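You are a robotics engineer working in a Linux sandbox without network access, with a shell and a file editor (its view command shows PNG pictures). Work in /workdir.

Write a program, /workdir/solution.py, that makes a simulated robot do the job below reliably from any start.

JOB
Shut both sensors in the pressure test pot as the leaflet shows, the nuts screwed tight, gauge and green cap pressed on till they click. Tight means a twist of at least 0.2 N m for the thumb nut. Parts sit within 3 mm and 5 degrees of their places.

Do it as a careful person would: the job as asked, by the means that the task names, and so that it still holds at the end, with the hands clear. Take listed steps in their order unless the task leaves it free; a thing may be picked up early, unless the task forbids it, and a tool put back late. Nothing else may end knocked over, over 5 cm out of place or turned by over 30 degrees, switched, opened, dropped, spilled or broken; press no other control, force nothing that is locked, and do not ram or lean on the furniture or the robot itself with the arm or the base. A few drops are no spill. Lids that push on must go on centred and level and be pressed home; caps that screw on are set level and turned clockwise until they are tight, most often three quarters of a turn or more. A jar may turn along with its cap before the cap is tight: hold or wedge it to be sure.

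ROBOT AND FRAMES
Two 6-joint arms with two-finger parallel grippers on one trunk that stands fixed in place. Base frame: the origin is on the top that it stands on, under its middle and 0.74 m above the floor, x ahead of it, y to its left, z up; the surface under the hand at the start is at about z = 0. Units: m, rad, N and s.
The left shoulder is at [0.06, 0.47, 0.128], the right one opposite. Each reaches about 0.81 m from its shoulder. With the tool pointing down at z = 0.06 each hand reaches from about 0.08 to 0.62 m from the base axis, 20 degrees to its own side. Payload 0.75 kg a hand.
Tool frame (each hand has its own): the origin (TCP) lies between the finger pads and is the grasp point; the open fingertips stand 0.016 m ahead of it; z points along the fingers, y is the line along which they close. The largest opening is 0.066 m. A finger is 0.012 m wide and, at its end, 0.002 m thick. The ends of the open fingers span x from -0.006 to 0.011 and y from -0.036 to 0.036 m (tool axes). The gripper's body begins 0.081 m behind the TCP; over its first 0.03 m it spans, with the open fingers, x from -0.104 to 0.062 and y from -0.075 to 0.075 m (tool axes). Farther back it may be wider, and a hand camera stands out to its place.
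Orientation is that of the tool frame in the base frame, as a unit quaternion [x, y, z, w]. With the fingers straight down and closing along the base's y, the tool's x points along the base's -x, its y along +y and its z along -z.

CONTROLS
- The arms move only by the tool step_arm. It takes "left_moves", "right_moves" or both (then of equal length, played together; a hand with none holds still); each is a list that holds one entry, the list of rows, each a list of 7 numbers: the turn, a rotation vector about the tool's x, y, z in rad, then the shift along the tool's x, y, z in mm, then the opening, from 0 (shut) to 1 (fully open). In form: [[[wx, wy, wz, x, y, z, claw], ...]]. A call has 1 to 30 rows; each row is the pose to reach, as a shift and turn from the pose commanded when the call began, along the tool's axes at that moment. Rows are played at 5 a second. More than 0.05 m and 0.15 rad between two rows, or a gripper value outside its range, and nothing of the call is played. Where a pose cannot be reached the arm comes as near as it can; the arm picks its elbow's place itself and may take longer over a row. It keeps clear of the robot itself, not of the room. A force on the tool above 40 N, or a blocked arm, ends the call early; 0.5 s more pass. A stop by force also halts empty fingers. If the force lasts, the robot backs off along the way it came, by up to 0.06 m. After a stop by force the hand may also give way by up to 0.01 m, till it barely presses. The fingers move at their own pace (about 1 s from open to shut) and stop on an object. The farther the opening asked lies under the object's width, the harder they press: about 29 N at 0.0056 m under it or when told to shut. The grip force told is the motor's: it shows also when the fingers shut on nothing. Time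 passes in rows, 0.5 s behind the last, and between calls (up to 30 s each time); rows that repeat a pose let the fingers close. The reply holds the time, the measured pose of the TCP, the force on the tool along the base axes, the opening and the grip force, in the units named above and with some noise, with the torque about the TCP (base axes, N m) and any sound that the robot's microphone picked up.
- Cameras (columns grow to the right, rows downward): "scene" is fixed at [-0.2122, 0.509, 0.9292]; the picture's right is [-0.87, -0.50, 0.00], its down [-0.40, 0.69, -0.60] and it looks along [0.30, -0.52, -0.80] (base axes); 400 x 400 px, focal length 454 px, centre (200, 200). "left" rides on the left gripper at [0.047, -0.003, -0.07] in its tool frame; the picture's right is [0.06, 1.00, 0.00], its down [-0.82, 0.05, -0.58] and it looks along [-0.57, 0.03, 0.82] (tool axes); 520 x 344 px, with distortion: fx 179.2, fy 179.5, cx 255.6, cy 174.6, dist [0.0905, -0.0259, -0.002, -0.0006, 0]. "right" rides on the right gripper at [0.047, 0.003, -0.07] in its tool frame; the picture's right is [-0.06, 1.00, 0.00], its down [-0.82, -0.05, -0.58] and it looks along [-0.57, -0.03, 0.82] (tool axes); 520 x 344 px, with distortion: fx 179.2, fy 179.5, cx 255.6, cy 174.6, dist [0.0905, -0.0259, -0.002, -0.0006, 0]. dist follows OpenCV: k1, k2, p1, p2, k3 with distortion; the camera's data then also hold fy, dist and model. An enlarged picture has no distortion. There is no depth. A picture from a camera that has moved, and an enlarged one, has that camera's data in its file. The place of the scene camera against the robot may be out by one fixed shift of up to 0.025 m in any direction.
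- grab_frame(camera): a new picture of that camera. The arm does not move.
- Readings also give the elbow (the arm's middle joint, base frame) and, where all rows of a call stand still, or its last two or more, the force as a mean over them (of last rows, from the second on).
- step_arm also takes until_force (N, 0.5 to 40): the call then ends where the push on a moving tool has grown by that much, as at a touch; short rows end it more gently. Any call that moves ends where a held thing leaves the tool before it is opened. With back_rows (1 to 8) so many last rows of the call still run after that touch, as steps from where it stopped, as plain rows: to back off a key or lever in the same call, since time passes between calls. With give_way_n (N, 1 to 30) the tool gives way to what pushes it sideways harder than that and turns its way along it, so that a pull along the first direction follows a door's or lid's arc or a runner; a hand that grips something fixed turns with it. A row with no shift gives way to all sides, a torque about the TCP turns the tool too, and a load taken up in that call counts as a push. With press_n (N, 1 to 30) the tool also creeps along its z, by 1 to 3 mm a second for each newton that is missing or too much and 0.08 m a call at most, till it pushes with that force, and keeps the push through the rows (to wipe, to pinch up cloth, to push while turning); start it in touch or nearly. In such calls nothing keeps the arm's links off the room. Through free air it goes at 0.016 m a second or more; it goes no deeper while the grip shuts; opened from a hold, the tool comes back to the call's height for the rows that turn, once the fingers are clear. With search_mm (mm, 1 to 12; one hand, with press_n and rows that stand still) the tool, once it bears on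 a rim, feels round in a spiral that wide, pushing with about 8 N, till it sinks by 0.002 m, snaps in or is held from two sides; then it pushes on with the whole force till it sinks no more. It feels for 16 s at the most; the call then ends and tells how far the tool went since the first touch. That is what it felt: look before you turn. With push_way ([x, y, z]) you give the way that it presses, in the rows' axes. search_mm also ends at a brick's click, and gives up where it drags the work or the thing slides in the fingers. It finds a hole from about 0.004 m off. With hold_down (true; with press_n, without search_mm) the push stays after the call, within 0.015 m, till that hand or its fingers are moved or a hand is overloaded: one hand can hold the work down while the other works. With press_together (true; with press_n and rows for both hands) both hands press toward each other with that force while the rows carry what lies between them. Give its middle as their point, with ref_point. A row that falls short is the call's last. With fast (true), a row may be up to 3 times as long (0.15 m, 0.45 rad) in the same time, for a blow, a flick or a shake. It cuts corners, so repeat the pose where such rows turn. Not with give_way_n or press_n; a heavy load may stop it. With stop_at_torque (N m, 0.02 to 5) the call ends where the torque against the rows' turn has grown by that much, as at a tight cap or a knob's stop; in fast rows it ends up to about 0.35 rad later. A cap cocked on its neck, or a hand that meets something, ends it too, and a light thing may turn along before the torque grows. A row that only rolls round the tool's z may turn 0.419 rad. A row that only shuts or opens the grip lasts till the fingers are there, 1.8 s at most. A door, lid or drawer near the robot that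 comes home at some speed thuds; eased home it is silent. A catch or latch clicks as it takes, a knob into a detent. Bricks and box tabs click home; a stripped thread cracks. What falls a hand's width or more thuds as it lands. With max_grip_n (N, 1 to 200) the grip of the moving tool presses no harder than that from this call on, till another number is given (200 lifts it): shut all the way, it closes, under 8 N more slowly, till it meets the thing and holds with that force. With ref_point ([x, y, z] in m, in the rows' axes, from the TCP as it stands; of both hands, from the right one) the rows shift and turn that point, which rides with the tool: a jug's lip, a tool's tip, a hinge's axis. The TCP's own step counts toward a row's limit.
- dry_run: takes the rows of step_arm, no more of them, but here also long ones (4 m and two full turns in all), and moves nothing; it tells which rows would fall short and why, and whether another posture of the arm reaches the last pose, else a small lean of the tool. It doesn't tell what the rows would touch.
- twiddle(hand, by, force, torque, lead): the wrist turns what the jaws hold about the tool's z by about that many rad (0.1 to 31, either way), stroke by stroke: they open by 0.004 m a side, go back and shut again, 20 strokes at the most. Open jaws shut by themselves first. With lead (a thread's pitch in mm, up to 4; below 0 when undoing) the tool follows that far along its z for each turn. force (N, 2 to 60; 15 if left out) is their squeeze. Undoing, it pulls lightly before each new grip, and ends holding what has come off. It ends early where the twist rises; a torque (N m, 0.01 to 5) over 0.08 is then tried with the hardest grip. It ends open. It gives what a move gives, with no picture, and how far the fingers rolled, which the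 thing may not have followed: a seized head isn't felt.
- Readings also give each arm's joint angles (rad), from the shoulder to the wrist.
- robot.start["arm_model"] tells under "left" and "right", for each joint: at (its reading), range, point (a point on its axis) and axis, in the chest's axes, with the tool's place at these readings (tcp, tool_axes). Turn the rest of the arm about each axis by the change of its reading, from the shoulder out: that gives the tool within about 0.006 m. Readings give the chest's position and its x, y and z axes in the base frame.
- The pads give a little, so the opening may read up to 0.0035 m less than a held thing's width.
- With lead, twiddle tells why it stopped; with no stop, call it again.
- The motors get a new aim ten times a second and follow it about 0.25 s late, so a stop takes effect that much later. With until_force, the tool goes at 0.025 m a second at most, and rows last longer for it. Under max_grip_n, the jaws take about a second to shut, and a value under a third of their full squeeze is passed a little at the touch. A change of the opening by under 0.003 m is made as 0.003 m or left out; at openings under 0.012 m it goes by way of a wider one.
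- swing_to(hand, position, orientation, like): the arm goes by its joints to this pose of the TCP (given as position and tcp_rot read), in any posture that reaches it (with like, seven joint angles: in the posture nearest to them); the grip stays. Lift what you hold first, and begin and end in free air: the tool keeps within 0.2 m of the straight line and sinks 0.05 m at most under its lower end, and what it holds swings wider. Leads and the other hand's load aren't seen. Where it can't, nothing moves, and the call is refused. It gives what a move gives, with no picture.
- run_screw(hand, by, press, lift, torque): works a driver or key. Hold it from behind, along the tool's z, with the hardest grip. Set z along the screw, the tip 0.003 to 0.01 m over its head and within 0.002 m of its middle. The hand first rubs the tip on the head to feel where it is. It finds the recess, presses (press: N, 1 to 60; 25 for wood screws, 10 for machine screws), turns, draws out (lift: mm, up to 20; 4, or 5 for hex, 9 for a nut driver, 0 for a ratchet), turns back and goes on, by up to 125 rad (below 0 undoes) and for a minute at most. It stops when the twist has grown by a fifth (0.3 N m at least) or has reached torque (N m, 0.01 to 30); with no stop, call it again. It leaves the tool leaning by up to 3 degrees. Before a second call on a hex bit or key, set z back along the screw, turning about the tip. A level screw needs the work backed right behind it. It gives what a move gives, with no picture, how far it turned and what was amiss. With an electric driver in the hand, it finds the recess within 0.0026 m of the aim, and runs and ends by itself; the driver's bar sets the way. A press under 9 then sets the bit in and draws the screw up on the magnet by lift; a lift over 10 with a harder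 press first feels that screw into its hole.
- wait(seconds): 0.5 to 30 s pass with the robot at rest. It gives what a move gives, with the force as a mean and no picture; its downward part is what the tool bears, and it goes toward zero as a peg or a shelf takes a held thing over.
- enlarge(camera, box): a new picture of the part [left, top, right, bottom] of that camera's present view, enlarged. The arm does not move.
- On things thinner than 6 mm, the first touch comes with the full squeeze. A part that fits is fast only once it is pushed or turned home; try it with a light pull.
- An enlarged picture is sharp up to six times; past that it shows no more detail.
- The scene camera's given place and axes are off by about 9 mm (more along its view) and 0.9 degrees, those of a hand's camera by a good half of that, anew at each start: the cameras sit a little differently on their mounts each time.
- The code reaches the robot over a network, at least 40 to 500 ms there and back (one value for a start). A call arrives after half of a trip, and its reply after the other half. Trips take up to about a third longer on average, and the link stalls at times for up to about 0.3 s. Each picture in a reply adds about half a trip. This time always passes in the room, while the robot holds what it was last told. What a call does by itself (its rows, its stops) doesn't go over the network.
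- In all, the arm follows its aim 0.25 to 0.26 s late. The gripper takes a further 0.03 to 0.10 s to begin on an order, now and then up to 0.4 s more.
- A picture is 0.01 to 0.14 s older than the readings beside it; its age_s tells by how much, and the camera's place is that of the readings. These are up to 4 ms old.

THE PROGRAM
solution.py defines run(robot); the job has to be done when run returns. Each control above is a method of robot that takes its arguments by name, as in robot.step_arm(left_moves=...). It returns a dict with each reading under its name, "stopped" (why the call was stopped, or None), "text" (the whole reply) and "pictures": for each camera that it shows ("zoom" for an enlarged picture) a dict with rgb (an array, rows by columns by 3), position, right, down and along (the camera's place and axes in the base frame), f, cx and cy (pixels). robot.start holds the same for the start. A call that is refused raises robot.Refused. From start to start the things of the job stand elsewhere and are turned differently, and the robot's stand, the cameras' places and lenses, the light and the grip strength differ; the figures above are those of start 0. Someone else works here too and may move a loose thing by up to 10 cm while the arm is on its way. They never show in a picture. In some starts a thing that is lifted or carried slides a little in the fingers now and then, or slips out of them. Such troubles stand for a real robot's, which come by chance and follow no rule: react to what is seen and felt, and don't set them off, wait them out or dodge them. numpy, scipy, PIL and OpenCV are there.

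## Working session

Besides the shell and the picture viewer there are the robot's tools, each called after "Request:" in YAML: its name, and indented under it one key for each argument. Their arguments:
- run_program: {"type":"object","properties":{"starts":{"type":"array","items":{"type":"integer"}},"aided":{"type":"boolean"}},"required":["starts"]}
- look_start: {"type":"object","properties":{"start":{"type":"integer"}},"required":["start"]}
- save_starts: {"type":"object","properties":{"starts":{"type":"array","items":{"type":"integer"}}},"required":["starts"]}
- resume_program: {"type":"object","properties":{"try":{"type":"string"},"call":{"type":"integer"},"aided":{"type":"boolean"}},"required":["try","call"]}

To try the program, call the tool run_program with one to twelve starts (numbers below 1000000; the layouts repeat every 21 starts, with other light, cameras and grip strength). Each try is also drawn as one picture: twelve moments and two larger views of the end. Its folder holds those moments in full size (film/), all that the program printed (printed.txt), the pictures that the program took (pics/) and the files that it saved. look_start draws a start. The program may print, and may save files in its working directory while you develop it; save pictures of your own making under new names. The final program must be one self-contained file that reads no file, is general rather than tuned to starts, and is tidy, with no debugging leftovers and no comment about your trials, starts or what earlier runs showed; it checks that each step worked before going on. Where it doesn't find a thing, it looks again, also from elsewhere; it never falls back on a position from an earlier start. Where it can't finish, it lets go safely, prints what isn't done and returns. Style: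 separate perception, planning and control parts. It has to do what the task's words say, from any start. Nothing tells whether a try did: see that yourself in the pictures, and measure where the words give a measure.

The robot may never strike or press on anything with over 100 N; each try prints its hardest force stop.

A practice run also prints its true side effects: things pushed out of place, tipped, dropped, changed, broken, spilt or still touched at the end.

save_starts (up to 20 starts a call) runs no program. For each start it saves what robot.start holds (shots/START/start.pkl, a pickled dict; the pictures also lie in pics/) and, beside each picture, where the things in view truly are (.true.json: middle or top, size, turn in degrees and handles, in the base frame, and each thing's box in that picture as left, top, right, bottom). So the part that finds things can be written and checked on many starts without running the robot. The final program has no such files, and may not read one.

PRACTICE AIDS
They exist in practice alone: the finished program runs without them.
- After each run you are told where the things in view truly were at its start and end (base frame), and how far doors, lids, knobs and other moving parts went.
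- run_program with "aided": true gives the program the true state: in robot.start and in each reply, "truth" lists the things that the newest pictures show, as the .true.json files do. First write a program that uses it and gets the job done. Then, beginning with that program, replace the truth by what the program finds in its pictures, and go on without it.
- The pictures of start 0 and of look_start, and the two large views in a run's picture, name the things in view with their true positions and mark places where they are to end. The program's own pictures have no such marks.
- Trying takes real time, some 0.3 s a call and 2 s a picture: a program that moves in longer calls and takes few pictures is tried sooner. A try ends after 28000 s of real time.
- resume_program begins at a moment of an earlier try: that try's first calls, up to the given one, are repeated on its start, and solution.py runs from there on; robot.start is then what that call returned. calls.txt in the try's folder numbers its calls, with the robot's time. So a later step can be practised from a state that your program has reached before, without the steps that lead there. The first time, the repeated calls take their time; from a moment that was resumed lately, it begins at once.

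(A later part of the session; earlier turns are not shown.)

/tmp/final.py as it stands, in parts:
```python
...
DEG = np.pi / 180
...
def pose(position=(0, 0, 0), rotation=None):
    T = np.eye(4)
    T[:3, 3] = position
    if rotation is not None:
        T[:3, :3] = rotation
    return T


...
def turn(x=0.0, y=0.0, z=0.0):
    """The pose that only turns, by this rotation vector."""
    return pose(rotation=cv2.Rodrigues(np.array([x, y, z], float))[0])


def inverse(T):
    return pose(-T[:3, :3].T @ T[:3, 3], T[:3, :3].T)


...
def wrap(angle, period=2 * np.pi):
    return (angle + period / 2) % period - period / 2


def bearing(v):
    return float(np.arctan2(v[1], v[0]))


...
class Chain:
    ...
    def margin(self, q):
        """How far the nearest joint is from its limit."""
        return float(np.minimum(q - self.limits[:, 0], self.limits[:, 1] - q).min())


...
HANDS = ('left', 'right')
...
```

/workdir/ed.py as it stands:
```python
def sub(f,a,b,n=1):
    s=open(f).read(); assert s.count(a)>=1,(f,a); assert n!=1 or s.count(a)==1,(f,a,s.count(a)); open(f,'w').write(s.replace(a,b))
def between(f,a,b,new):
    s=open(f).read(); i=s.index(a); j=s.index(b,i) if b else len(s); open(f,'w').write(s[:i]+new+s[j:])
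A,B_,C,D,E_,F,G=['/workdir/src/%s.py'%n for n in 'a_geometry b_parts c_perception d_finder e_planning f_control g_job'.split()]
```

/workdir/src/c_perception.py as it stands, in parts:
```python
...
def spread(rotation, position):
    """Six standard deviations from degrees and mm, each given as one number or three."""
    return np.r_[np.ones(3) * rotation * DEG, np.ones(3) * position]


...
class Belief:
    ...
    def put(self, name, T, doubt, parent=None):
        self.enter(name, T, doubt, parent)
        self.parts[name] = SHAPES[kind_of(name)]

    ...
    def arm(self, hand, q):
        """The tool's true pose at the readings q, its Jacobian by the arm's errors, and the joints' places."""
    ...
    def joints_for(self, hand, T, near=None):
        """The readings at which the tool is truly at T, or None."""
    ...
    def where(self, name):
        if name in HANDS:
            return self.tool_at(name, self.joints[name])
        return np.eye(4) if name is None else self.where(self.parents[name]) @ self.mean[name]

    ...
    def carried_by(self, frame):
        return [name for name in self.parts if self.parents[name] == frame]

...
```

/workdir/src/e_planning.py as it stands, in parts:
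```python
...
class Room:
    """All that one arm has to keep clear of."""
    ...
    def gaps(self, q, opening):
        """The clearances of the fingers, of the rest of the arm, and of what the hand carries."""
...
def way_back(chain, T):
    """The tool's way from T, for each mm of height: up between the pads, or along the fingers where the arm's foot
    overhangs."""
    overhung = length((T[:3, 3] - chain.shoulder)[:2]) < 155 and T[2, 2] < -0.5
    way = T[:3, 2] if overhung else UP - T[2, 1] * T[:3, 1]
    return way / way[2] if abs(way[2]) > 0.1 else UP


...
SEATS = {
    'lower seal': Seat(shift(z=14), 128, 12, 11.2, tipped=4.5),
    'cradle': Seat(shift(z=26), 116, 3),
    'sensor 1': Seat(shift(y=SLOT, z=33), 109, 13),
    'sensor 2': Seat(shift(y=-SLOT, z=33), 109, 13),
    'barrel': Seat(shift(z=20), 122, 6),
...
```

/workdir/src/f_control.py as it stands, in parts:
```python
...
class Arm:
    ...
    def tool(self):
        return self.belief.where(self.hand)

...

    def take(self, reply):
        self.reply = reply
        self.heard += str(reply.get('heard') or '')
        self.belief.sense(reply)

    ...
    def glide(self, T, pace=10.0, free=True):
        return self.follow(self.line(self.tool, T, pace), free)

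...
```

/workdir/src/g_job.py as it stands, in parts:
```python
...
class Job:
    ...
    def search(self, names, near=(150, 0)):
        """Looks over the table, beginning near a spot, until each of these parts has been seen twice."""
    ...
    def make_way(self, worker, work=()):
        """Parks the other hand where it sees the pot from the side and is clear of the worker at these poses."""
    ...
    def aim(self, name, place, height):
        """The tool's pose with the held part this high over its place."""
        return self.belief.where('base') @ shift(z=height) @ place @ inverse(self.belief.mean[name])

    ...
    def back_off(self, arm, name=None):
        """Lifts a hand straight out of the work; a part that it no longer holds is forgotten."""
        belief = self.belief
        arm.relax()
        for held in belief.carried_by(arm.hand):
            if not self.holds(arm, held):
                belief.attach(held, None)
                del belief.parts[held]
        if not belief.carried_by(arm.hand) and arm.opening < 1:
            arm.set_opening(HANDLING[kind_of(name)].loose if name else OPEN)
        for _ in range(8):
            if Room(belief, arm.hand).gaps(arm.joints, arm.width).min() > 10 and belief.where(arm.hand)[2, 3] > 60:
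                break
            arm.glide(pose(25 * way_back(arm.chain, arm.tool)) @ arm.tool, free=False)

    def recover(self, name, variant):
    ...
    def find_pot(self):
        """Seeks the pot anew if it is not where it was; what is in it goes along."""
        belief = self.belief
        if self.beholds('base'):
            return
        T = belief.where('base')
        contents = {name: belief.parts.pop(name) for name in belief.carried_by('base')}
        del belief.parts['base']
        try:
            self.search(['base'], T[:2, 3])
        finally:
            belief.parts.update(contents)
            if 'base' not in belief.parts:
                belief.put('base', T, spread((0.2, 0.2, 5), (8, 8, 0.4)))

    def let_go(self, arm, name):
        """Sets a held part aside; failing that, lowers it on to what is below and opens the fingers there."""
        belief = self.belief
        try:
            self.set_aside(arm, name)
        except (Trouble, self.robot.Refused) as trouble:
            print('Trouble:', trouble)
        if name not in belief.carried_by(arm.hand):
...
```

```bash
cd /workdir && cat src/a_geometry.py && sed -n 215,420p src/e_planning.py
```

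```text
import functools
import itertools

import cv2
import numpy as np
from scipy.spatial.transform import Rotation

# ======================================================================
# Geometry. Lengths are in mm, poses are 4 x 4 matrices.
# ======================================================================

DEG = np.pi / 180
UP = np.array([0.0, 0.0, 1.0])


def pose(position=(0, 0, 0), rotation=None):
    T = np.eye(4)
    T[:3, 3] = position
    if rotation is not None:
        T[:3, :3] = rotation
    return T


def shift(x=0.0, y=0.0, z=0.0):
    return pose((x, y, z))


def turn(x=0.0, y=0.0, z=0.0):
    """The pose that only turns, by this rotation vector."""
    return pose(rotation=cv2.Rodrigues(np.array([x, y, z], float))[0])


def inverse(T):
    return pose(-T[:3, :3].T @ T[:3, 3], T[:3, :3].T)


def apply(T, points):
    return np.asarray(points, float) @ T[:3, :3].T + T[:3, 3]


def step_pose(step):
    """The pose for a step [rotation vector, shift]."""
    return shift(*step[3:]) @ turn(*step[:3])


def step_of(T):
    return np.r_[Rotation.from_matrix(T[:3, :3]).as_rotvec(), T[:3, 3]]


def adjoint(T):
    """Carries a small step from the frame T to the frame that T is given in."""
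    R, p = T[:3, :3], T[:3, 3]
    return np.block([[R, np.zeros((3, 3))], [np.cross(p, R.T).T, R]])


def unit(v):
    v = np.asarray(v, float)
    return v / np.maximum(np.linalg.norm(v, axis=-1, keepdims=True), 1e-12)


def length(v):
    return float(np.linalg.norm(v))


def wrap(angle, period=2 * np.pi):
    return (angle + period / 2) % period - period / 2


def bearing(v):
    return float(np.arctan2(v[1], v[0]))


def compass(angle):
    return np.array([np.cos(angle), np.sin(angle), 0.0])


def tilt_of(T):
    return float(np.arccos(np.clip(T[2, 2], -1, 1)))


def is_upright(T):
    return tilt_of(T) < 20 * DEG


class Round:
    """An upright cylinder, cone or tube. `skin` and `top` name how its faces look."""

    def __init__(self, skin, radius, z0, z1, at=(0, 0), top_radius=None, bore=0.0, top=None):
        self.skin, self.top = skin, top or skin
        self.r0, self.r1 = radius, radius if top_radius is None else top_radius
        self.z0, self.z1, self.bore = z0, z1, bore
        self.at = np.array([at[0], at[1], 0.0])
        self.slope = (self.r1 - self.r0) / (z1 - z0)
        self.aside = bool(self.at.any())

    def hit(self, eye, rays):
        """How far along each ray the solid is met, and whether on its top."""
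        o = eye - self.at
        dx, dy, dz = rays.T
        cap_z, cap_r = (self.z1, self.r1) if o[2] > self.z1 else (self.z0, self.r0)
        t = (cap_z - o[2]) / dz
        rho = np.hypot(o[0] + t * dx, o[1] + t * dy)
        cap = np.where((t > 0) & (rho <= cap_r) & (rho >= self.bore), t, np.inf)
        best = cap
        walls = [(self.r0 + self.slope * (o[2] - self.z0), self.slope, -1)]
        if self.bore:
            walls.append((self.bore, 0.0, 1))
        for r, k, side in walls:
            a = dx * dx + dy * dy - (k * dz) ** 2
            b = o[0] * dx + o[1] * dy - k * r * dz
            disc = b * b - a * (o[0] ** 2 + o[1] ** 2 - r * r)
            t = (-b + side * np.sqrt(np.maximum(disc, 0))) / a
            z = o[2] + t * dz
            met = (disc > 0) & (t > 0) & (z >= self.z0) & (z <= self.z1)
            best = np.minimum(best, np.where(met, t, np.inf))
        return best, (best == cap) & (o[2] > self.z1)

    def edges(self, eye, spacing):
        """Points and tangents on the rims and on the outline seen from `eye`."""
        points, tangents = [], []
        rims = [(self.r0, self.z0), (self.r1, self.z1)] if self.z1 - self.z0 > 0.1 else [(self.r1, self.z1)]
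        if self.bore:
            rims += [(self.bore, z) for _, z in rims]
        for r, z in rims:
            a = np.linspace(0, 2 * np.pi, max(10, int(2 * np.pi * r / spacing)), endpoint=False)
            points.append(np.c_[r * np.cos(a), r * np.sin(a), np.full(len(a), z)])
            tangents.append(np.c_[-np.sin(a), np.cos(a), np.zeros(len(a))])
        o = eye - self.at
        cosine = (self.r0 + self.slope * (o[2] - self.z0)) / max(np.hypot(o[0], o[1]), 1e-9)
        count = int(round((self.z1 - self.z0) / spacing))
        if abs(cosine) < 1 and count:
            s = (np.arange(count)[:, None] + 0.5) / count
            for side in (-1, 1):
                out = compass(bearing(o) + side * np.arccos(cosine))
                foot, head = out * self.r0 + UP * self.z0, out * self.r1 + UP * self.z1
                points.append(foot + s * (head - foot))
                tangents.append(np.tile(unit(head - foot), (count, 1)))
        return np.vstack(points) + self.at, np.vstack(tangents)

    def distance(self, points):
        """How far the points are from the solid, about; below zero inside."""
        p = points - self.at
        rho = np.hypot(p[..., 0], p[..., 1])
        radial = rho - max(self.r0, self.r1)
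        if self.bore:
            radial = np.maximum(radial, self.bore - rho)
        axial = np.maximum(self.z0 - p[..., 2], p[..., 2] - self.z1)
        return np.hypot(np.maximum(radial, 0), np.maximum(axial, 0)) + np.minimum(np.maximum(radial, axial), 0)


class Prism:
    """The convex solid between two flat faces, whose corners are given in the same order."""

    aside = True

    def __init__(self, skin, first, second, top=None):
        self.skin, self.top = skin, top or skin
        self.corners = np.array([first, second], float)
        low, high = self.corners
        ends = [np.cross(face[1] - face[0], face[2] - face[1]) for face in (low, high)]
        normals = unit(np.vstack([np.cross(np.roll(low, -1, axis=0) - low, high - low), *ends]))
        anchors = np.vstack([low, low[0], high[0]])
        self.normals = normals * np.sign(((anchors - self.corners.mean(axis=(0, 1))) * normals).sum(axis=1))[:, None]
        self.offsets = (self.normals * anchors).sum(axis=1)

    def hit(self, eye, rays):
        along = rays @ self.normals.T
        t = (self.offsets - self.normals @ eye) / along
        entries = np.where(along < 0, t, -np.inf)
        near, far = entries.max(axis=1), np.where(along < 0, np.inf, t).min(axis=1)
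        return np.where((near < far) & (near > 0), near, np.inf), near == entries[:, -1]

    def edges(self, eye, spacing):
        low, high = self.corners
        starts = np.vstack([low, high, low])
        spans = np.vstack([np.roll(low, -1, axis=0), np.roll(high, -1, axis=0), high]) - starts
        counts = np.round(np.linalg.norm(spans, axis=1) / spacing).astype(int)
        which = np.repeat(np.arange(len(starts)), counts)
        share = np.concatenate([(np.arange(n) + 0.5) / max(n, 1) for n in counts])
        return starts[which] + share[:, None] * spans[which], unit(spans)[which]

    def distance(self, points):
        beyond = points @ self.normals.T - self.offsets
        if len(self.normals) > 6:
            return beyond.max(axis=-1)
        return np.linalg.norm(np.maximum(beyond, 0), axis=-1) + np.minimum(beyond.max(axis=-1), 0)


def block(skin, x, y, z, top=None, top_x=None, top_y=None):
    """A box along the axes, which may taper to `top_x` and `top_y`."""
    faces = [[(xs[i], ys[j], height) for i, j in ((0, 0), (1, 0), (1, 1), (0, 1))]
             for xs, ys, height in ((x, y, z[0]), (top_x or x, top_y or y, z[1]))]
    return Prism(skin, *faces, top)


def slab(skin, width, thickness, height, rounding, inset=0.0):
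    """An upright plate with rounded corners."""
    radius = rounding - inset
    profile = [(np.sign(np.cos(corner)) * (width / 2 - rounding) + radius * np.cos(corner + more),
                np.sign(np.sin(corner)) * (height / 2 - rounding) + radius * np.sin(corner + more) + height / 2)
               for corner in np.radians([45, 135, 225, 315]) for more in np.radians([-45, -22.5, 0, 22.5, 45])]
    return Prism(skin, *[[(x, y, z) for x, z in profile] for y in (-thickness / 2, thickness / 2)])


class Shape:
    """A rigid body made of solids. Its true outline may lie off theirs by its `roughness`."""

    def __init__(self, *solids, roughness=0.08):
        self.solids, self.roughness = solids, roughness
        self.points = np.vstack([solid.edges(np.array([1e4, 0, 0]), 8.0)[0] for solid in solids])
        self.low, self.high = self.points.min(axis=0), self.points.max(axis=0)
        self.middle = (self.low + self.high) / 2
        self.radius = np.linalg.norm(self.points - self.middle, axis=1).max() + 1

    def distance(self, points):
        return np.min([solid.distance(points) for solid in self.solids], axis=0)


def gap_between(A, a, B, b, limit):
    """The distance between two placed shapes, or `limit` if it is more."""
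    T = inverse(B) @ A
    if length(apply(T, a.middle) - b.middle) > a.radius + b.radius + limit:
        return limit
    for T, first, second in ((T, a, b), (inverse(T), b, a)):
        points = apply(T, first.points)
        points = points[np.all((points > second.low - abs(limit)) & (points < second.high + abs(limit)), axis=1)]
        if len(points):
            limit = min(limit, second.distance(points).min())
    return limit


@functools.lru_cache(None)
def bar(radius, span):
    return Shape(Round('robot', radius, 0, span))


def link(start, end, radius):
    """Pose and shape of a round bar between two points."""
    span = np.subtract(end, start)
    side = unit(np.cross(span, (0.36, 0.48, 0.8)))
    return pose(start, np.c_[side, np.cross(unit(span), side), unit(span)]), bar(radius, round(length(span)))


class Chain:
    """The kinematics of one arm."""

    JOINTS = [0, 1, 3, 4, 5, 6]

    def __init__(self, model, chest):
        self.home = np.array(model['at'])[self.JOINTS]
        self.limits = np.array(model['range'])[self.JOINTS]
        self.pivots = apply(chest, np.array(model['point'])[self.JOINTS] * 1000)
        self.axes = unit(np.array(model['axis'])[self.JOINTS]) @ chest[:3, :3].T
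        axes = Rotation.from_matrix(np.array(model['tool_axes']).T).as_matrix()
        self.tool = chest @ pose(np.array(model['tcp']) * 1000, axes)
        self.shoulder, self.elbow, self.wrist = self.pivots[[1, 2, 4]]
        self.handed = np.sign(self.axes[5] @ self.tool[:3, 2])

    def rolled(self, q, roll):
        """The posture with the wrist turned this far about the tool's z from its middle."""
        return np.r_[q[:5], self.handed * roll]

    def forward(self, q):
        """The tool's pose, its Jacobian in the tool's frame, and the joints' places."""
        R, p = np.eye(3), np.zeros(3)
        axes, pivots = np.zeros((6, 3)), np.zeros((6, 3))
        for i in range(6):
            axes[i], pivots[i] = R @ self.axes[i], R @ self.pivots[i] + p
            R = R @ cv2.Rodrigues(self.axes[i] * (q[i] - self.home[i]))[0]
            p = pivots[i] - R @ self.pivots[i]
        T = pose(p, R) @ self.tool
        R = T[:3, :3]
        return T, np.vstack([(axes @ R).T, (np.cross(axes, T[:3, 3] - pivots) @ R).T]), pivots

    def refine(self, T, q):
        """The joint angles near q that put the tool at T, or None."""
        q = np.array(q, float)
        for _ in range(12):
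            reached, J, _ = self.forward(q)
            miss = step_of(inverse(reached) @ T)
            if length(miss[:3]) < 1e-5 and length(miss[3:]) < 3e-3:
                return q
            change = np.linalg.lstsq(J, miss, rcond=None)[0]
            q += change * min(1.0, 0.6 / np.abs(change).max())
        return None

    def solve(self, T):
        """The joint angles, elbow up, that put the tool at T, or None."""
        upper, fore = length(self.elbow - self.shoulder), length(self.wrist - self.elbow)

        def posture(wrist):
            out = wrist - self.shoulder
            span = length(out)
            lift = np.arccos(np.clip((upper ** 2 + span ** 2 - fore ** 2) / (2 * upper * span), -1, 1))
            bend = np.arccos(np.clip((upper ** 2 + fore ** 2 - span ** 2) / (2 * upper * fore), -1, 1))
            return np.array([bearing(out), -np.arcsin(out[2] / span) - lift, -bend])

        wrist = apply(T @ inverse(self.tool), self.wrist)
        if length(wrist - self.shoulder) > upper + fore - 2:
            return None
        change = posture(wrist) - posture(self.wrist)
        q = self.home.copy()
        q[:3] += wrap(change[0]) * np.sign(self.axes[0, 2]), change[1], change[2]
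        for joint in (4, 5):
            reached, J, _ = self.forward(q)
            axis, which = reached[:3, :3] @ J[:3, joint], 2 if joint == 4 else 0
            now, wanted = (v - axis * (v @ axis) for v in (reached[:3, which], T[:3, which]))
            q[joint] += np.arctan2(np.cross(now, wanted) @ axis, now @ wanted)
        q = self.refine(T, q)
        return None if q is None else wrap(q)

    def margin(self, q):
        """How far the nearest joint is from its limit."""
        return float(np.minimum(q - self.limits[:, 0], self.limits[:, 1] - q).min())
def fingers_down(way, lean):
    """The tool's pose with its fingertips at the origin, turned and leaning by so many degrees."""
    return turn(z=way * DEG) @ DOWN @ turn(y=lean * DEG) @ pose(-FINGERTIP)


class Handling:
    """How a kind of part is taken: the fingertips go to one of `points`, best the first, and close along one of
    `bearings`. The part looks the same `folds` times in a turn."""

    def __init__(self, width, points, bearings=(0, 180), leans=(0, 15, -15, 22, -22, 30, -30, 38, -38, 43), folds=24,
                 spare=14.0, slack=8.0, headroom=55.0):
        self.width, self.folds, self.headroom = width, folds, headroom
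        self.opening, self.loose = min(OPEN, width + spare), width + min(spare, slack)
        self.styles = sorted(
            (((lean / 15) ** 2 * 0.5 + (abs(wrap(way, 180)) / 15 if folds == 2 else 0)
              + length(np.subtract(point, points[0])) / 10, shift(*point) @ fingers_down(way, lean))
             for point, way, lean in itertools.product(points, bearings, leans)), key=lambda style: style[0])
        self.toppled_styles, self.rests = self.styles, [0]

    def when_toppled(self, cores, reaches, rests, bearings=(0,)):
        """A toppled part is taken from any side. `reaches` tells how far the fingertips may go beyond one of its
        `cores`, each with the steepest angle from its top. It can be set down tilted by any of `rests`."""
        self.rests = rests
        self.toppled_styles = sorted(
            ((2.0 * (beyond < max(reaches)) + abs(lean) / 60, shift(*core) @ fingers_down(way, lean) @ shift(z=beyond))
             for core, way, beyond in itertools.product(cores, bearings, reaches)
             for lean in np.arange(-reaches[beyond], reaches[beyond] + 1, 7.5)), key=lambda style: style[0])
        return self

    def spins(self):
        return np.array([turn(z=2 * np.pi * k / self.folds) for k in range(self.folds)])


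HANDLING = {
    'base': Handling(6.0, [RODS[0] + 50 * UP], range(0, 360, 30), (0,), folds=1, headroom=110),
    'lower seal': Handling(7.0, [(0, 49, 2.0)], leans=(-9,), folds=36)
    .when_toppled([(0, 49, 3.5)], {7.5: 75, 1.5: 15}, [0, 15], (0, 180)),
    'cradle': Handling(7.2, [(x, 0, 14.5) for x in (0, 7, 14, 21)], leans=(0, 3, -3, 8, -8, 17, -17), folds=2,
                       spare=7.5, slack=5),
    'sensor': Handling(8.5, [(0, 0, 51)], (0, 180, 20, 200, -20, 160, 45, 225, -45, 135), folds=2, slack=4)
    .when_toppled([(0, 0, 44), (0, 0, 52)], {3: 90, 0.6: 90}, [0, 90], range(0, 180, 30)),
    'barrel': Handling(4.7, [(0, 47.65, 72)]).when_toppled([(0, 47.65, 82)], {3: 60, 0.6: 60}, [0], (0, 180)),
    'upper seal': Handling(8.6, [(0, 49.7, 3.0)], leans=(0, 10, -10))
    .when_toppled([(0, 49.7, 4.5)], {7.5: 75, 1.5: 15}, [0, 15], (0, 180)),
    'lid': Handling(21.8, [(0, 0, 19)], range(0, 120, 20), folds=3),
    'nut': Handling(24.7, [(0, 0, 5)], [0]).when_toppled([(0, 0, 10)], {5: 180, 1: 180}, [0, 90]),
    'gauge': Handling(49.8, [(0, 0, 25)], [0]).when_toppled([(0, 0, 31.5)], {7: 180, 1.4: 180}, [44.4, 90]),
    'cap': Handling(13.4, [(0, 0, 7)], [0], (15, 20, -25, -30, 30, -35, 45, -45, -55), folds=36)
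    .when_toppled([(0, 0, 8.5)], {3: 180, 0.6: 180}, [0, 90]),
}


class Seat:
    """A part's place in the pot's frame. It comes down from `rise` above it, may first touch at `rim`,
    and goes without force as far as `drop`. Let go, it stays at `rest`. If it cannot be felt to go in,
    it is enough that it is `centred` so closely."""

    def __init__(self, place, rise, rim, drop=0.0, rest=0.0, clicks=False, tipped=0.0, centred=0.0):
        self.place, self.rise, self.rim, self.drop, self.rest = place, rise, rim, drop, rest
        self.clicks, self.tipped, self.centred = clicks, tipped, centred
        self.lowest = 0.0 if clicks else drop + 0.5

    def tipping(self, grasp):
        """How the part is tipped about the fingertips as it comes down: its far side hangs lower."""
        grip = apply(grasp, FINGERTIP) * (1, 1, 0)
        return pose(grip) @ turn(*np.cross(unit(grip), UP) * self.tipped * DEG) @ pose(-grip)


NUTS = ['nut 1', 'nut 2', 'nut 3']
SEATS = {
    'lower seal': Seat(shift(z=14), 128, 12, 11.2, tipped=4.5),
    'cradle': Seat(shift(z=26), 116, 3),
    'sensor 1': Seat(shift(y=SLOT, z=33), 109, 13),
    'sensor 2': Seat(shift(y=-SLOT, z=33), 109, 13),
    'barrel': Seat(shift(z=20), 122, 6),
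    'upper seal': Seat(shift(z=104.3), 38, 5.9, 3.8, centred=0.7),
    'lid': Seat(shift(z=107.8), 35, 16.2),
    **{name: Seat(shift(*rod[:2], 121.0), 28, 9.0, 5.8, 6.0) for name, rod in zip(NUTS, RODS)},
    'gauge': Seat(shift(z=132.0), 35, 10.8, 1.8, clicks=True),
    'cap': Seat(shift(*INLET[:2], 24.1), 25, 11, 7.5, clicks=True),
}
ON_TABLE = Seat(np.eye(4), 30, 0)
UNSTEADY = ('sensor', 'gauge')


def rooms_for(belief, name):
    """What each hand has to keep clear of when it takes this part, once the other hand has made way."""
    return [Room(belief, hand, ignore=(name, other_than(hand))) for hand in HANDS]


def plan_transfer(rooms, name, source, place, seat, daring=0.0):
    """The best hand, its pose against the part, and the part's pose at its place; or None."""
    handling = HANDLING[kind_of(name)]
    styles = handling.styles if is_upright(source) and is_upright(place) else handling.toppled_styles
    spins, best, lowest = handling.spins(), None, np.inf

    def taking(room, style):
        return [room.cost(T, handling.opening, 0, handling.headroom, daring, way_back(room.chain, T))
                for T in source @ spins @ style]

    def putting(room, style):
        return [room.cost(T, handling.loose, seat.lowest, seat.rise)
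                for T in place @ spins @ seat.tipping(style) @ style]

    for room, (awkwardness, style) in itertools.product(rooms, styles):
        if (awkwardness + sum(leaning(T @ spins @ style).min() for T in (source, place)) >= lowest
                or awkwardness + min((taking if seat is ON_TABLE else putting)(room, style)) >= lowest):
            continue
        ends = zip(spins, taking(room, style)), zip(spins, putting(room, style))
        for (first, cost), (last, more) in itertools.product(*ends):
            roll = wrap(bearing((place @ last)[:3, 0]) - bearing((source @ first)[:3, 0]))
            total = awkwardness + cost + more + 0.1 * abs(roll)
            if total < lowest:
                best, lowest = (room.hand, first @ style, place @ last @ inverse(first)), total
    return best


def has_room(belief, name, T, margin):
    """Whether the part at T would be this far from the mast and from all else on the table."""
    others = [(belief.where(other), shape) for other, shape in belief.parts.items() if other != name]
    return all(gap_between(T, belief.parts[name], *body, margin) >= margin for body in MAST + belief.clutter + others)


def table_spots(belief, name, tilt):
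    """Free poses on the table for a part tilted by so many degrees: close by, or near the pot."""
    T, shape = belief.where(name), belief.parts[name]
    rest = turn(x=tilt * DEG) @ pose(-shape.middle)
    rest = shift(z=-apply(rest, shape.points)[:, 2].min()) @ rest
    here = shift(*T[:2, 3]) @ turn(z=bearing(T[:3, 0])) @ rest
    close = [pose(far * compass(way * DEG)) @ here for far in (18, 28, 40) for way in range(0, 360, 30)
             if belief.parents[name] is None and not tilt and is_upright(T)]
    yaws = range(0, 360, 45) if tilt else (0, 90, 45, 135) if HANDLING[kind_of(name)].folds == 2 else (0,)
    rng = np.random.default_rng(0)
    grid = sorted(itertools.product(range(100, 380, 35), range(-315, 350, 35), yaws),
                  key=lambda spot: length(np.subtract(spot[:2], (220, 0))) + rng.uniform(0, 150))
    grid = [shift(x, y) @ turn(z=yaw * DEG) @ rest for x, y, yaw in grid if length(T[:2, 3] - (x, y)) > 30]
    for spots, margin in ((close, 5), (grid, 50), (grid, 20)):
        yield from itertools.islice((spot for spot in spots if has_room(belief, name, spot, margin)), 24)


def stopovers(belief, name, place, seat):
    """Poses on the table from which a part can be brought to its place; for a toppled one, then any free pose."""
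    rooms, T = rooms_for(belief, name), belief.where(name)
    tilts = [tilt for tilt in HANDLING[kind_of(name)].rests if abs(tilt - tilt_of(T) / DEG) < 115]
    for tilt in tilts:
        yield from itertools.islice((spot for spot in table_spots(belief, name, tilt)
                                     if plan_transfer(rooms, name, spot, place, seat)), 12)
    for tilt in [] if is_upright(T) else tilts:
        yield from itertools.islice(table_spots(belief, name, tilt), 12)


def plan_relay(belief, name, place, seat, daring=0.0):
    """A transfer to a spot on the table from which the part can be brought to its place; or None."""
    transfer = functools.partial(plan_transfer, rooms_for(belief, name), name, belief.where(name))
    if transfer(belief.where(name), ON_TABLE, daring) is None:
        return None
    return next(filter(None, (transfer(T, ON_TABLE, daring) for T in stopovers(belief, name, place, seat))), None)


def plan_fetching(belief, name, place, seat):
    """A transfer of a part to its place or else to a stopover, as little daring as can be; and whether it is direct.
    A part that would not stand firmly on the table goes there only as the last resort."""
    choices = [(relayed, daring) for daring in (0.0, 3.0, 7.0) for relayed in (False, True)]
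    for relayed, daring in sorted(choices) if kind_of(name) in UNSTEADY else choices:
        plan = (plan_relay(belief, name, place, seat, daring) if relayed
                else plan_transfer(rooms_for(belief, name), name, belief.where(name), place, seat, daring))
        if plan is not None:
            return plan, not relayed
    raise Trouble('no hand can bring the %s to its place' % name)


def plan_parking(belief, name, place, seat):
    """A pose on the table for a held part, from which it can be brought to its place; or None."""
    poses = (plan_placing(belief, name, spot, ON_TABLE) for spot in stopovers(belief, name, place, seat))
    return next((T for T in poses if T is not None), None)


def plan_placing(belief, name, place, seat):
    """The best pose at its place for a part as it sits in the hand; or None."""
    handling, hand = HANDLING[kind_of(name)], belief.parents[name]
    room, grasp = Room(belief, hand, ignore=(other_than(hand),)), inverse(belief.mean[name])
    poses = [place @ spin for spin in handling.spins()]
    costs = [room.cost(T @ seat.tipping(grasp) @ grasp, handling.loose, seat.lowest, seat.rise, daring=3.0)
             + 2 * (T is not poses[0]) for T in poses]
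    return poses[np.argmin(costs)] if min(costs) < np.inf else None


def plan_tamping(belief, name, daring=0.0):
    """The best hand and its pose in the pot's frame to press a ring down, near the ring's highest side; or None."""
    seat, base = SEATS[name], belief.where('base')
    highest, top = bearing(-belief.between('base', name)[:3, 2]), SHAPES[name].high[2] + 1.5
    styles = sorted(((aside / 15) ** 2 + (lean / 20) ** 2, aside, way, lean) for aside, way, lean in itertools.product(
        range(-50, 51, 10), range(0, 360, 45), range(-40, 41, 10)))
    best, lowest = None, np.inf
    for room in rooms_for(belief, name):
        for awkwardness, aside, way, lean in styles:
            if awkwardness >= lowest:
                break
            T = (seat.place @ turn(z=highest + aside * DEG) @ shift(49.5 + 2.5 * abs(np.cos(way * DEG)), 0, top)
                 @ fingers_down(way, lean))
            total = awkwardness + room.cost(base @ T, 0, 0, seat.rise, daring)
            if total < lowest:
                best, lowest = (room.hand, T), total
    return best
```

```bash
cd /workdir && cat rr.py && for s in 060_start3; do cat runs/$s/printed.txt | cut -c1-160 | head -40; done; ls runs | tail -40
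```

```text
# replays a logged run through a dev build from a checkpoint; returns the module and job at the given call
import lab, pickle, sys, os, types, cv2, glob
class End(BaseException): pass
class Fake:
    class Refused(Exception): pass
    def __init__(s,run,n0,n1,start): s.L=[x for x in lab.replay(run) if n0<x[0]<=n1]; s.start=start
    def __getattr__(s,k):
        def call(**kw):
            if not s.L: raise End()
            n,kind,_,r=s.L.pop(0); assert kind==k,(n,kind,k)
            r=dict(r)
            if kind=='enlarge': r['pictures']={'zoom':lab.picture(r)}
            return r
        return call
def rerun(sol,run,tag,n1,setup=None):
    M=types.ModuleType('sol'); exec(compile(open(sol).read(),sol,'exec'),M.__dict__); sys.modules['<run_path>']=M; sys.modules['sol']=M
    cp=glob.glob('/workdir/runs/%s/cp_%s.pkl'%(run,tag))[0]; st=pickle.load(open(cp,'rb'))
    os.makedirs('/tmp/rr',exist_ok=True); os.chdir('/tmp/rr')
    job=M.begin(Fake(run,st['n'],n1,st['start']),cp)
    if setup: setup(M,job)
    try: job.do()
    except End: pass
    except M.Trouble as t: print('ended',t)
    os.chdir('/workdir'); return M,job
[53] INJECTED base [ 65. -13.]
[58] Trouble: the lower seal is not seen over the pot
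[79] STOPPED stopped in row 7 (left hand): the held thing left the tool; the commanded pose is now the measured one
[81] Trouble: something has slipped from the left hand
[111] STOPPED stopped in row 30 (right hand): the held thing left the tool; the commanded pose is now the measured one
[113] Trouble: something has slipped from the right hand
[163] Trouble: no hand can bring the lower seal to its place
[175] Trouble: no hand can bring the lower seal to its place
[188] Trouble: no hand can bring the lower seal to its place
[327] Trouble: the lower seal is not to be found
[408] Trouble: no hand can bring the lower seal to its place
[408] Giving up: Trouble('all tries with the lower seal have failed')
[413] Not done: 21 steps from put in the lower seal
057_start12
057_start20
057_start4
058_start68
058_start69
058_start70
058_start71
058_start72
058_start73
058_start74
058_start75
058_start76
058_start77
058_start78
058_start79
059_start80
059_start81
059_start82
059_start83
059_start84
059_start85
059_start86
059_start87
059_start88
059_start89
059_start90
059_start91
060_start0
060_start3
060_start5
060_start8
rp
rp_22
rp_26
rp_27
rp_28
rp_30
rp_31
rp_34
rp_35
```

```bash
cd /workdir && for s in 060_start0 060_start5 060_start8; do echo == $s; cat runs/$s/printed.txt | cut -c1-170 | head -40; done; sed -n 1,214p src/e_planning.py
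```

```text
== 060_start0
[33] INJECTED base [98. 18.]
[38] Trouble: the lower seal is not seen over the pot
[51] Trouble: the left hand has no room where it has to go
[54] Trouble: the left hand has no room where it has to go
[144] INJECTED holder [-50.  27.]
[149] Trouble: the sensor 1 is not where it was
[309] Trouble: the sensor 2 is not to be found
[450] STOPPED stopped in row 6 (left hand): the held thing left the tool; the commanded pose is now the measured one
[452] Trouble: something has slipped from the left hand
[912] INJECTED base [ -1. -76.]
[913] STOPPED stopped in row 8 (right hand): the held thing left the tool; the commanded pose is now the measured one
[915] Trouble: something has slipped from the right hand
[944] STOPPED stopped in row 5 (right hand): the force on the tool passed its limit at 40 N (the readings are from after the
[946] Trouble: the right arm was stopped on its way
[949] Trouble: the right hand cannot reach
[952] Trouble: the right hand cannot reach
[955] Trouble: the right hand cannot reach
[958] Trouble: the right hand cannot reach
[961] Trouble: the right hand cannot reach
[964] Trouble: the right hand cannot reach
[964] Giving up: Trouble('all tries with the gauge have failed')
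[972] STOPPED stopped in row 11 (right hand): the force on the tool passed its limit at 43 N (the readings are from after th
[974] Trouble: the right arm was stopped on its way
[979] Not done: 2 steps from press on the gauge
== 060_start5
[35] INJECTED base [-36.  48.]
[40] Trouble: the lower seal is not seen over the pot
[80] Trouble: the cradle is not where it was
[121] INJECTED holder [ 69. -29.]
[126] Trouble: the sensor 1 is not where it was
[259] INJECTED base [38. 60.]
[264] Trouble: the barrel is not seen over the pot
[280] Trouble: the left hand has no room where it has to go
[283] Trouble: the left hand has no room where it has to go
[287] Trouble: the left hand has no room where it has to go
[303] Trouble: the barrel is not in
[776] Trouble: the gauge is not where it was
[874] The pot is shut.
== 060_start8
[55] INJECTED base [58. 10.]
[60] Trouble: the lower seal is not seen over the pot
[135] INJECTED holder [74. 20.]
[140] Trouble: the sensor 1 is not where it was
[315] INJECTED base [-1. 96.]
[320] Trouble: the lid is not seen over the pot
[336] Trouble: the left hand has no room where it has to go
[339] Trouble: the left hand has no room where it has to go
[908] Trouble: the cap did not click
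[933] Trouble: the cap did not click
[954] Trouble: the cap did not click
[1011] Trouble: the cap did not click
[1036] Trouble: the cap did not click
[1060] Trouble: the cap did not click
[1125] Trouble: the cap did not click
[1149] Trouble: the cap did not click
[1149] Giving up: Trouble('all tries with the cap have failed')
[1167] Not done: 1 steps from press on the cap


# ======================================================================
# Planning: grasps, viewpoints and paths that keep clear of everything.
# ======================================================================

DOWN = turn(y=np.pi)
LEVERS = np.array([500, 500, 400, 200, 250, 120])  # mm that the hand may move for a rad of each joint


class Trouble(Exception):
    """A step cannot go on as planned."""


def leaning(T):
    """The cost of a tool's lean from straight down and of the slant of its jaws, for one pose or several."""
    lean = np.degrees(np.arccos(np.clip(-T[..., 2, 2], -1, 1)))
    slant = np.degrees(np.arcsin(np.clip(T[..., 2, 1], -1, 1)))
    return np.where((lean > 62) | (abs(slant) > 25), np.inf, (np.maximum(0, lean - 45) / 8) ** 2 + (slant / 12) ** 2)


def worst_of(costs):
    """The highest of some costs; none is worked out after one that is infinite."""
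    worst = 0.0
    for cost in costs:
        worst = max(worst, cost)
        if worst == np.inf:
            break
    return worst


class Room:
    """All that one arm has to keep clear of."""

    FAR = 40.0

    def __init__(self, belief, hand, ignore=(), reserved=()):
        self.belief, self.hand, self.chain = belief, hand, belief.chains[hand]
        carried = belief.carried_by(hand)
        self.load = [(belief.mean[name], belief.parts[name]) for name in carried]
        self.things = [(belief.where(name), shape) for name, shape in belief.parts.items()
                       if name not in carried and name not in ignore] + belief.clutter
        self.robot = MAST + list(reserved)
        if other_than(hand) not in ignore:
            self.robot += belief.arm_bodies(other_than(hand))
        self.pedestal = belief.limbs(hand, self.chain.home)[0]
        self.foot = pose(self.chain.shoulder * (1, 1, 0)), ARM_FOOT
        self.costs, self.passed = {}, {}

    def gap(self, T, shape, bodies):
        gap = min(self.FAR, apply(T, shape.points)[:, 2].min())
        for B, body in bodies:
            gap = gap_between(T, shape, B, body, gap)
        return gap

    def gaps(self, q, opening):
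        """The clearances of the fingers, of the rest of the arm, and of what the hand carries."""
        T, bodies = self.belief.tool_at(self.hand, q), self.things + self.robot
        fingers, palm = gripper(round(opening))
        _, upper_arm, forearm = self.belief.limbs(self.hand, q)
        own = [self.pedestal, upper_arm]
        read = self.chain.forward(q)[0]
        tips, body = (gap_between(read, shape, *self.foot, self.gap(T, shape, bodies + own))
                      for shape in (fingers, palm))
        load = min([self.FAR] + [self.gap(T @ held, shape, bodies + own + [self.foot]) for held, shape in self.load])
        return np.array([tips, min(body, self.gap(*forearm, bodies)), load])

    def strain(self, q):
        """How awkward a posture is: near a joint's limit, stretched out, or with a straight wrist."""
        wrist = self.chain.forward(q)[2][4]
        stretch = length(wrist - self.chain.shoulder)
        margin = min(self.chain.margin(q), q[4] * np.sign(self.chain.home[4]) - 0.25)
        if margin < 0.1 or stretch > 597:
            return np.inf
        return max(0.0, 0.45 - margin) * 6 + (max(0.0, stretch - 530) / 35) ** 2

    def cost(self, T, opening, low, high, daring=0.0, way=UP):
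        """How bad it is to work between these heights over T; `daring` takes from the clearances that are due."""
        key = T.tobytes(), opening, low, high, daring
        if key not in self.costs:
            cramps = (self.cramp(pose(height * way) @ T, opening, daring)
                      for height in np.linspace(low, high, 2 + int(high - low) // 60))
            self.costs[key] = leaning(T) + (worst_of(cramps) if leaning(T) < np.inf else 0.0)
        return self.costs[key]

    def cramp(self, T, opening, daring):
        """How strained and hemmed in the arm is with the tool at T."""
        q = self.belief.joints_for(self.hand, T)
        if q is None or self.strain(q) == np.inf:
            return np.inf
        fingers, arm, _ = self.gaps(q, opening)
        if fingers < 0.3 - daring or arm < 3 - daring:
            return np.inf
        return self.strain(q) + max(0.0, 3 - fingers) + (max(0.0, 25 - arm) / 9) ** 2

    def sweep(self, T, opening, rise):
        """The widest span of the wrist's roll through which the hand is clear at T, and the strain over T."""
        q, raised = (self.belief.joints_for(self.hand, shift(z=height) @ T) for height in (0, rise))
        if q is None or raised is None:
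            return 0.0, 0.0, np.inf
        rolls = np.linspace(-2.7, 2.7, 19)
        clear = [np.all(self.gaps(self.chain.rolled(q, roll), opening)[:2] > (0.3, 12)) for roll in rolls]
        spans = [rolls[list(span)] for free, span in itertools.groupby(range(len(rolls)), clear.__getitem__) if free]
        widest = max(spans, key=len, default=[0.0])
        return widest[0], widest[-1], max(self.strain(self.chain.rolled(posture, 0.0)) for posture in (q, raised))

    def gaps_along(self, path, opening):
        """The clearances all along a path, in an order that finds a narrow place early."""
        for a, b in zip(path, path[1:]):
            count = int(np.abs(b - a) @ LEVERS / 18) + 1
            for k in sorted(range(1, count + 1), key=lambda k: -(k & -k)):
                q = a + (b - a) * k / count
                if (q.tobytes(), opening) not in self.passed:
                    self.passed[q.tobytes(), opening] = self.gaps(q, opening)
                yield self.passed[q.tobytes(), opening]

    def is_clear(self, path, opening, needed):
        return all(np.all(gaps >= needed) for gaps in self.gaps_along(path, opening))

    def exposure(self, path, opening):
        """The cost of a path's length, and of how long and how closely it runs by things."""
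        return sum(15 + (np.maximum(0, 24 - gaps) ** 2).sum() for gaps in self.gaps_along(path, opening))

    def raised(self, q, height):
        """The posture with the tool lifted to this height, and drawn in as far as that takes."""
        T = self.belief.tool_at(self.hand, q)
        inward = unit((self.chain.shoulder - T[:3, 3]) * (1, 1, 0))
        for back in range(0, 200, 20):
            lifted = self.belief.joints_for(self.hand, pose(max(0, height - T[2, 3]) * UP + back * inward) @ T, q)
            if lifted is not None and self.strain(lifted) < 3:
                return lifted
        return q

    def arches(self, start, goal):
        """Joint paths that go up, across and down, the low ones first."""
        lowest = min(self.belief.tool_at(self.hand, q)[2, 3] for q in (start, goal))
        return [[start, self.raised(start, lowest + rise), self.raised(goal, lowest + rise), goal]
                for rise in (0, 30, 60, 90, 120, 160, 200, 250)]

    def detour(self, start, goal, is_clear):
        """Grows a tree of clear paths from each end until the two meet. Gives the joined path, or None."""
        rng, trees = np.random.default_rng(0), ([[start]], [[goal]])
        for number in range(1500):
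            tree, facing = trees[number % 2], trees[1 - number % 2]
            aim = rng.normal(start + (goal - start) * rng.uniform(0, 1, 6), 0.5)
            path = min(tree, key=lambda path: length((aim - path[-1]) * LEVERS))
            q = path[-1] + (aim - path[-1]) * min(1.0, rng.uniform(20, 150) / length((aim - path[-1]) * LEVERS))
            if self.strain(q) < 3 and is_clear([path[-1], q]):
                tree.append(path + [q])
                rest = min(facing, key=lambda path: length((q - path[-1]) * LEVERS))
                if is_clear([q, rest[-1]]):
                    return straightened((tree[-1] + rest[::-1])[::(-1) ** number], is_clear)
        return None

    def route(self, goal, opening):
        """Joint waypoints of a clear way to the goal, with as wide a margin as can be had."""
        start = self.belief.joints[self.hand]
        if self.gaps(goal, opening).min() < 0:
            raise Trouble('the %s hand has no room where it has to go' % self.hand)
        ends, arches = np.minimum(self.gaps(start, opening), self.gaps(goal, opening)), self.arches(start, goal)
        for margin in (24, 14, 7, 3, 0):
            is_clear = functools.partial(self.is_clear, opening=opening, needed=np.minimum(margin, ends - 2))
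            paths = itertools.islice(filter(is_clear, arches), 1 if ends.min() > 24 else 4)
            path = (min(paths, key=lambda path: self.exposure(path, opening), default=None)
                    or margin < 10 and self.detour(start, goal, is_clear))
            if path:
                return path[1:]
        raise Trouble('the %s hand has no clear way' % self.hand)

    def viewpoint(self, target, distances, elevations, turns=(0, 20, -20, 40, -40)):
        """A free posture from which the hand's camera sees the target; the first choices are preferred."""
        heading = bearing(target - self.chain.shoulder)
        eye = self.belief.mean[self.hand + ' camera'][:3, 3]
        choices = sorted(itertools.product(*map(enumerate, (distances, elevations, turns))),
                         key=lambda choice: sum(rank for rank, _ in choice))
        for (_, distance), (_, elevation), (_, swing) in choices:
            way = heading + swing * DEG
            sight = compass(way) * np.cos(elevation * DEG) - UP * np.sin(elevation * DEG)
            T = pose(target - distance * sight) @ turn(z=way) @ DOWN @ turn(y=(elevation - 72) * DEG) @ pose(-eye)
            q = self.belief.joints_for(self.hand, T)
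            if q is not None and self.strain(q) < 1 and self.gaps(q, OPEN).min() >= 30:
                return q
        return None


def straightened(path, is_clear):
    """The path without the waypoints that it can do without."""
    if len(path) < 3:
        return path
    last = next(k for k in range(len(path) - 1, 0, -1) if k == 1 or is_clear([path[0], path[k]]))
    return path[:1] + straightened(path[last:], is_clear)


def way_back(chain, T):
    """The tool's way from T, for each mm of height: up between the pads, or along the fingers where the arm's foot
    overhangs."""
    overhung = length((T[:3, 3] - chain.shoulder)[:2]) < 155 and T[2, 2] < -0.5
    way = T[:3, 2] if overhung else UP - T[2, 1] * T[:3, 1]
    return way / way[2] if abs(way[2]) > 0.1 else UP


def way_out(belief, name):
    """The shifts that lift a gripped part. From among the rods it goes straight up over them; from under the rim
    of the arm's foot it is first drawn out."""
    hand, shape = belief.parents[name], belief.parts[name]
    chain, points = belief.chains[hand], apply(belief.where(name), shape.points)
    if length(belief.between('base', name)[:2, 3]) < length(RODS[0]) + shape.radius - 10:
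        return [max(32.0, ROD_TOP + 12 - points[:, 2].min()) * UP]
    spokes = (points - chain.shoulder) * (1, 1, 0)
    depth = ARM_FOOT.high[0] - np.linalg.norm(spokes, axis=1).min()
    way = way_back(chain, belief.where(hand))
    return [9 * UP + depth * unit(spokes.mean(axis=0)), 23 * way] if depth > 0 else [32 * way]
```

```bash
cd /workdir && cat > /tmp/e.py <<'EOF'
from ed import *
sub(F,'''    def take(self, reply):''','''    def reaches(self, T):
        q = self.belief.joints_for(self.hand, T, self.joints)
        return q is not None and self.chain.margin(q) >= 0

    def take(self, reply):''')
sub(G,'''            if Room(belief, arm.hand).gaps(arm.joints, arm.width).min() > 10 and belief.where(arm.hand)[2, 3] > 60:
                break
            arm.glide(pose(25 * way_back(arm.chain, arm.tool)) @ arm.tool, free=False)
''','''            lifted = pose(25 * way_back(arm.chain, arm.tool)) @ arm.tool
            clear = Room(belief, arm.hand).gaps(arm.joints, arm.width).min() > 10 and arm.tool[2, 3] > 60
            if clear or not arm.reaches(lifted):
                break
            arm.glide(lifted, free=False)
''')
sub(G,'''            self.search(['base'], T[:2, 3])
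        finally:
            belief.parts.update(contents)
            if 'base' not in belief.parts:
                belief.put('base', T, spread((0.2, 0.2, 5), (8, 8, 0.4)))
''','''            self.search(['base'], T[:2, 3])
        finally:
            belief.parts.update(contents)
            if 'base' not in belief.parts:
                belief.put('base', T, spread((0.2, 0.2, 5), (8, 8, 0.4)))
        # With its inlet hidden the pot looks alike every third of a turn.
        turned = bearing((inverse(T) @ belief.where('base'))[:3, 0])
        belief.mean['base'] = belief.mean['base'] @ turn(z=wrap(turned, 120 * DEG) - turned)
        for hand in HANDS:
            for name in belief.carried_by(hand):
                place = self.places.get(name, SEATS[name].place)
                self.make_way(hand, [self.aim(name, place, height) for height in (0, SEATS[name].rise)])
''')
EOF
python3 /tmp/e.py 2>&1 || PYTHONPATH=. python3 /tmp/e.py; grep -n "def put" -A22 src/c_perception.py; grep -n "def attach" -A22 src/c_perception.py;  grep -n "def carried_by" -A6 src/c_perception.py; grep -n "def update\|def where" -A12 src/c_perception.py
```

```text
72:    def put(self, name, T, doubt, parent=None):
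73-        self.enter(name, T, doubt, parent)
74-        self.parts[name] = SHAPES[kind_of(name)]
75-
76-    def loosen(self, name, doubt, frame=np.eye(4)):
77-        """Adds doubt, given in the part's own frame or in another one that moves with it."""
78-        slot, axes = self.slots[name], adjoint(frame) * doubt
79-        self.cov[slot, slot] += axes @ axes.T
80-
81-    def unsettle(self, name, amount=1.0):
82-        """Allows for a part having moved as it can: between the pads that hold it, in the pot, or on the table."""
83-        if self.parents[name] in HANDS:
84-            self.loosen(name, amount * spread((4, 6, 4), (4, 0.7, 4)), inverse(self.mean[name]) @ pose(FINGERTIP))
85-        else:
86-            self.loosen(name, amount * (spread(5, 4) if self.parents[name] else sliding(self.where(name), 6, 6)))
87-
88-    def attach(self, name, parent):
89-        """From now on the part moves with another frame; it stays where it is."""
90-        self.mean[name], rows = self.relative(parent, name)
91-        self.parents[name] = parent
92-        slot = self.slots[name]
93-        self.cov[slot, :] = rows @ self.cov
94-        self.cov[:, slot] = self.cov @ rows.T
88:    def attach(self, name, parent):
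89-        """From now on the part moves with another frame; it stays where it is."""
90-        self.mean[name], rows = self.relative(parent, name)
91-        self.parents[name] = parent
92-        slot = self.slots[name]
93-        self.cov[slot, :] = rows @ self.cov
94-        self.cov[:, slot] = self.cov @ rows.T
95-
96-    def sense(self, reading):
97-        """Takes in the arms' readings."""
98-        for hand in HANDS:
99-            q = np.array(reading[hand + '_joint angles'])[Chain.JOINTS]
100-            T, J, _ = self.chains[hand].forward(q)
101-            weights = np.r_[np.full(3, 1 / 6e-4), np.full(3, 1 / 0.04)]
102-            miss = step_of(inverse(T) @ read_pose(reading, hand))
103-            rows = np.vstack([J * weights[:, None], np.eye(6) / 4e-4])
104-            self.move_joints(hand, q + np.linalg.lstsq(rows, np.r_[miss * weights, np.zeros(6)], rcond=None)[0])
105-            self.openings[hand] = reading[hand + '_gripper_width'] * 1000
106-
107-    def move_joints(self, hand, q):
108-        """What the arm's error had beyond its model fades as the arm moves on."""
109-        kept = np.exp(-length(q - self.joints[hand]) / 0.5)
110-        slot = self.slots[hand]
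196:    def carried_by(self, frame):
197-        return [name for name in self.parts if self.parents[name] == frame]
198-
199-    def blockers(self):
200-        """Poses and shapes of all that may hide a part from a camera."""
201-        bodies = [(self.where(name), shape) for name, shape in self.parts.items()] + MAST
202-        return bodies + [body for hand in HANDS for body in self.arm_bodies(hand)]
140:    def where(self, name):
141-        if name in HANDS:
142-            return self.tool_at(name, self.joints[name])
143-        return np.eye(4) if name is None else self.where(self.parents[name]) @ self.mean[name]
144-
145-    def jacobian(self, name):
146-        """How the frame steps, in its own axes, with each entry of the state."""
147-        J = np.zeros((6, len(self.cov)))
148-        if name is not None:
149-            if name in HANDS:
150-                J[:, self.slots[name + ' joints']] = self.arm(name, self.joints[name])[1]
151-            else:
152-                J = self.jacobian(self.parents[name])
```

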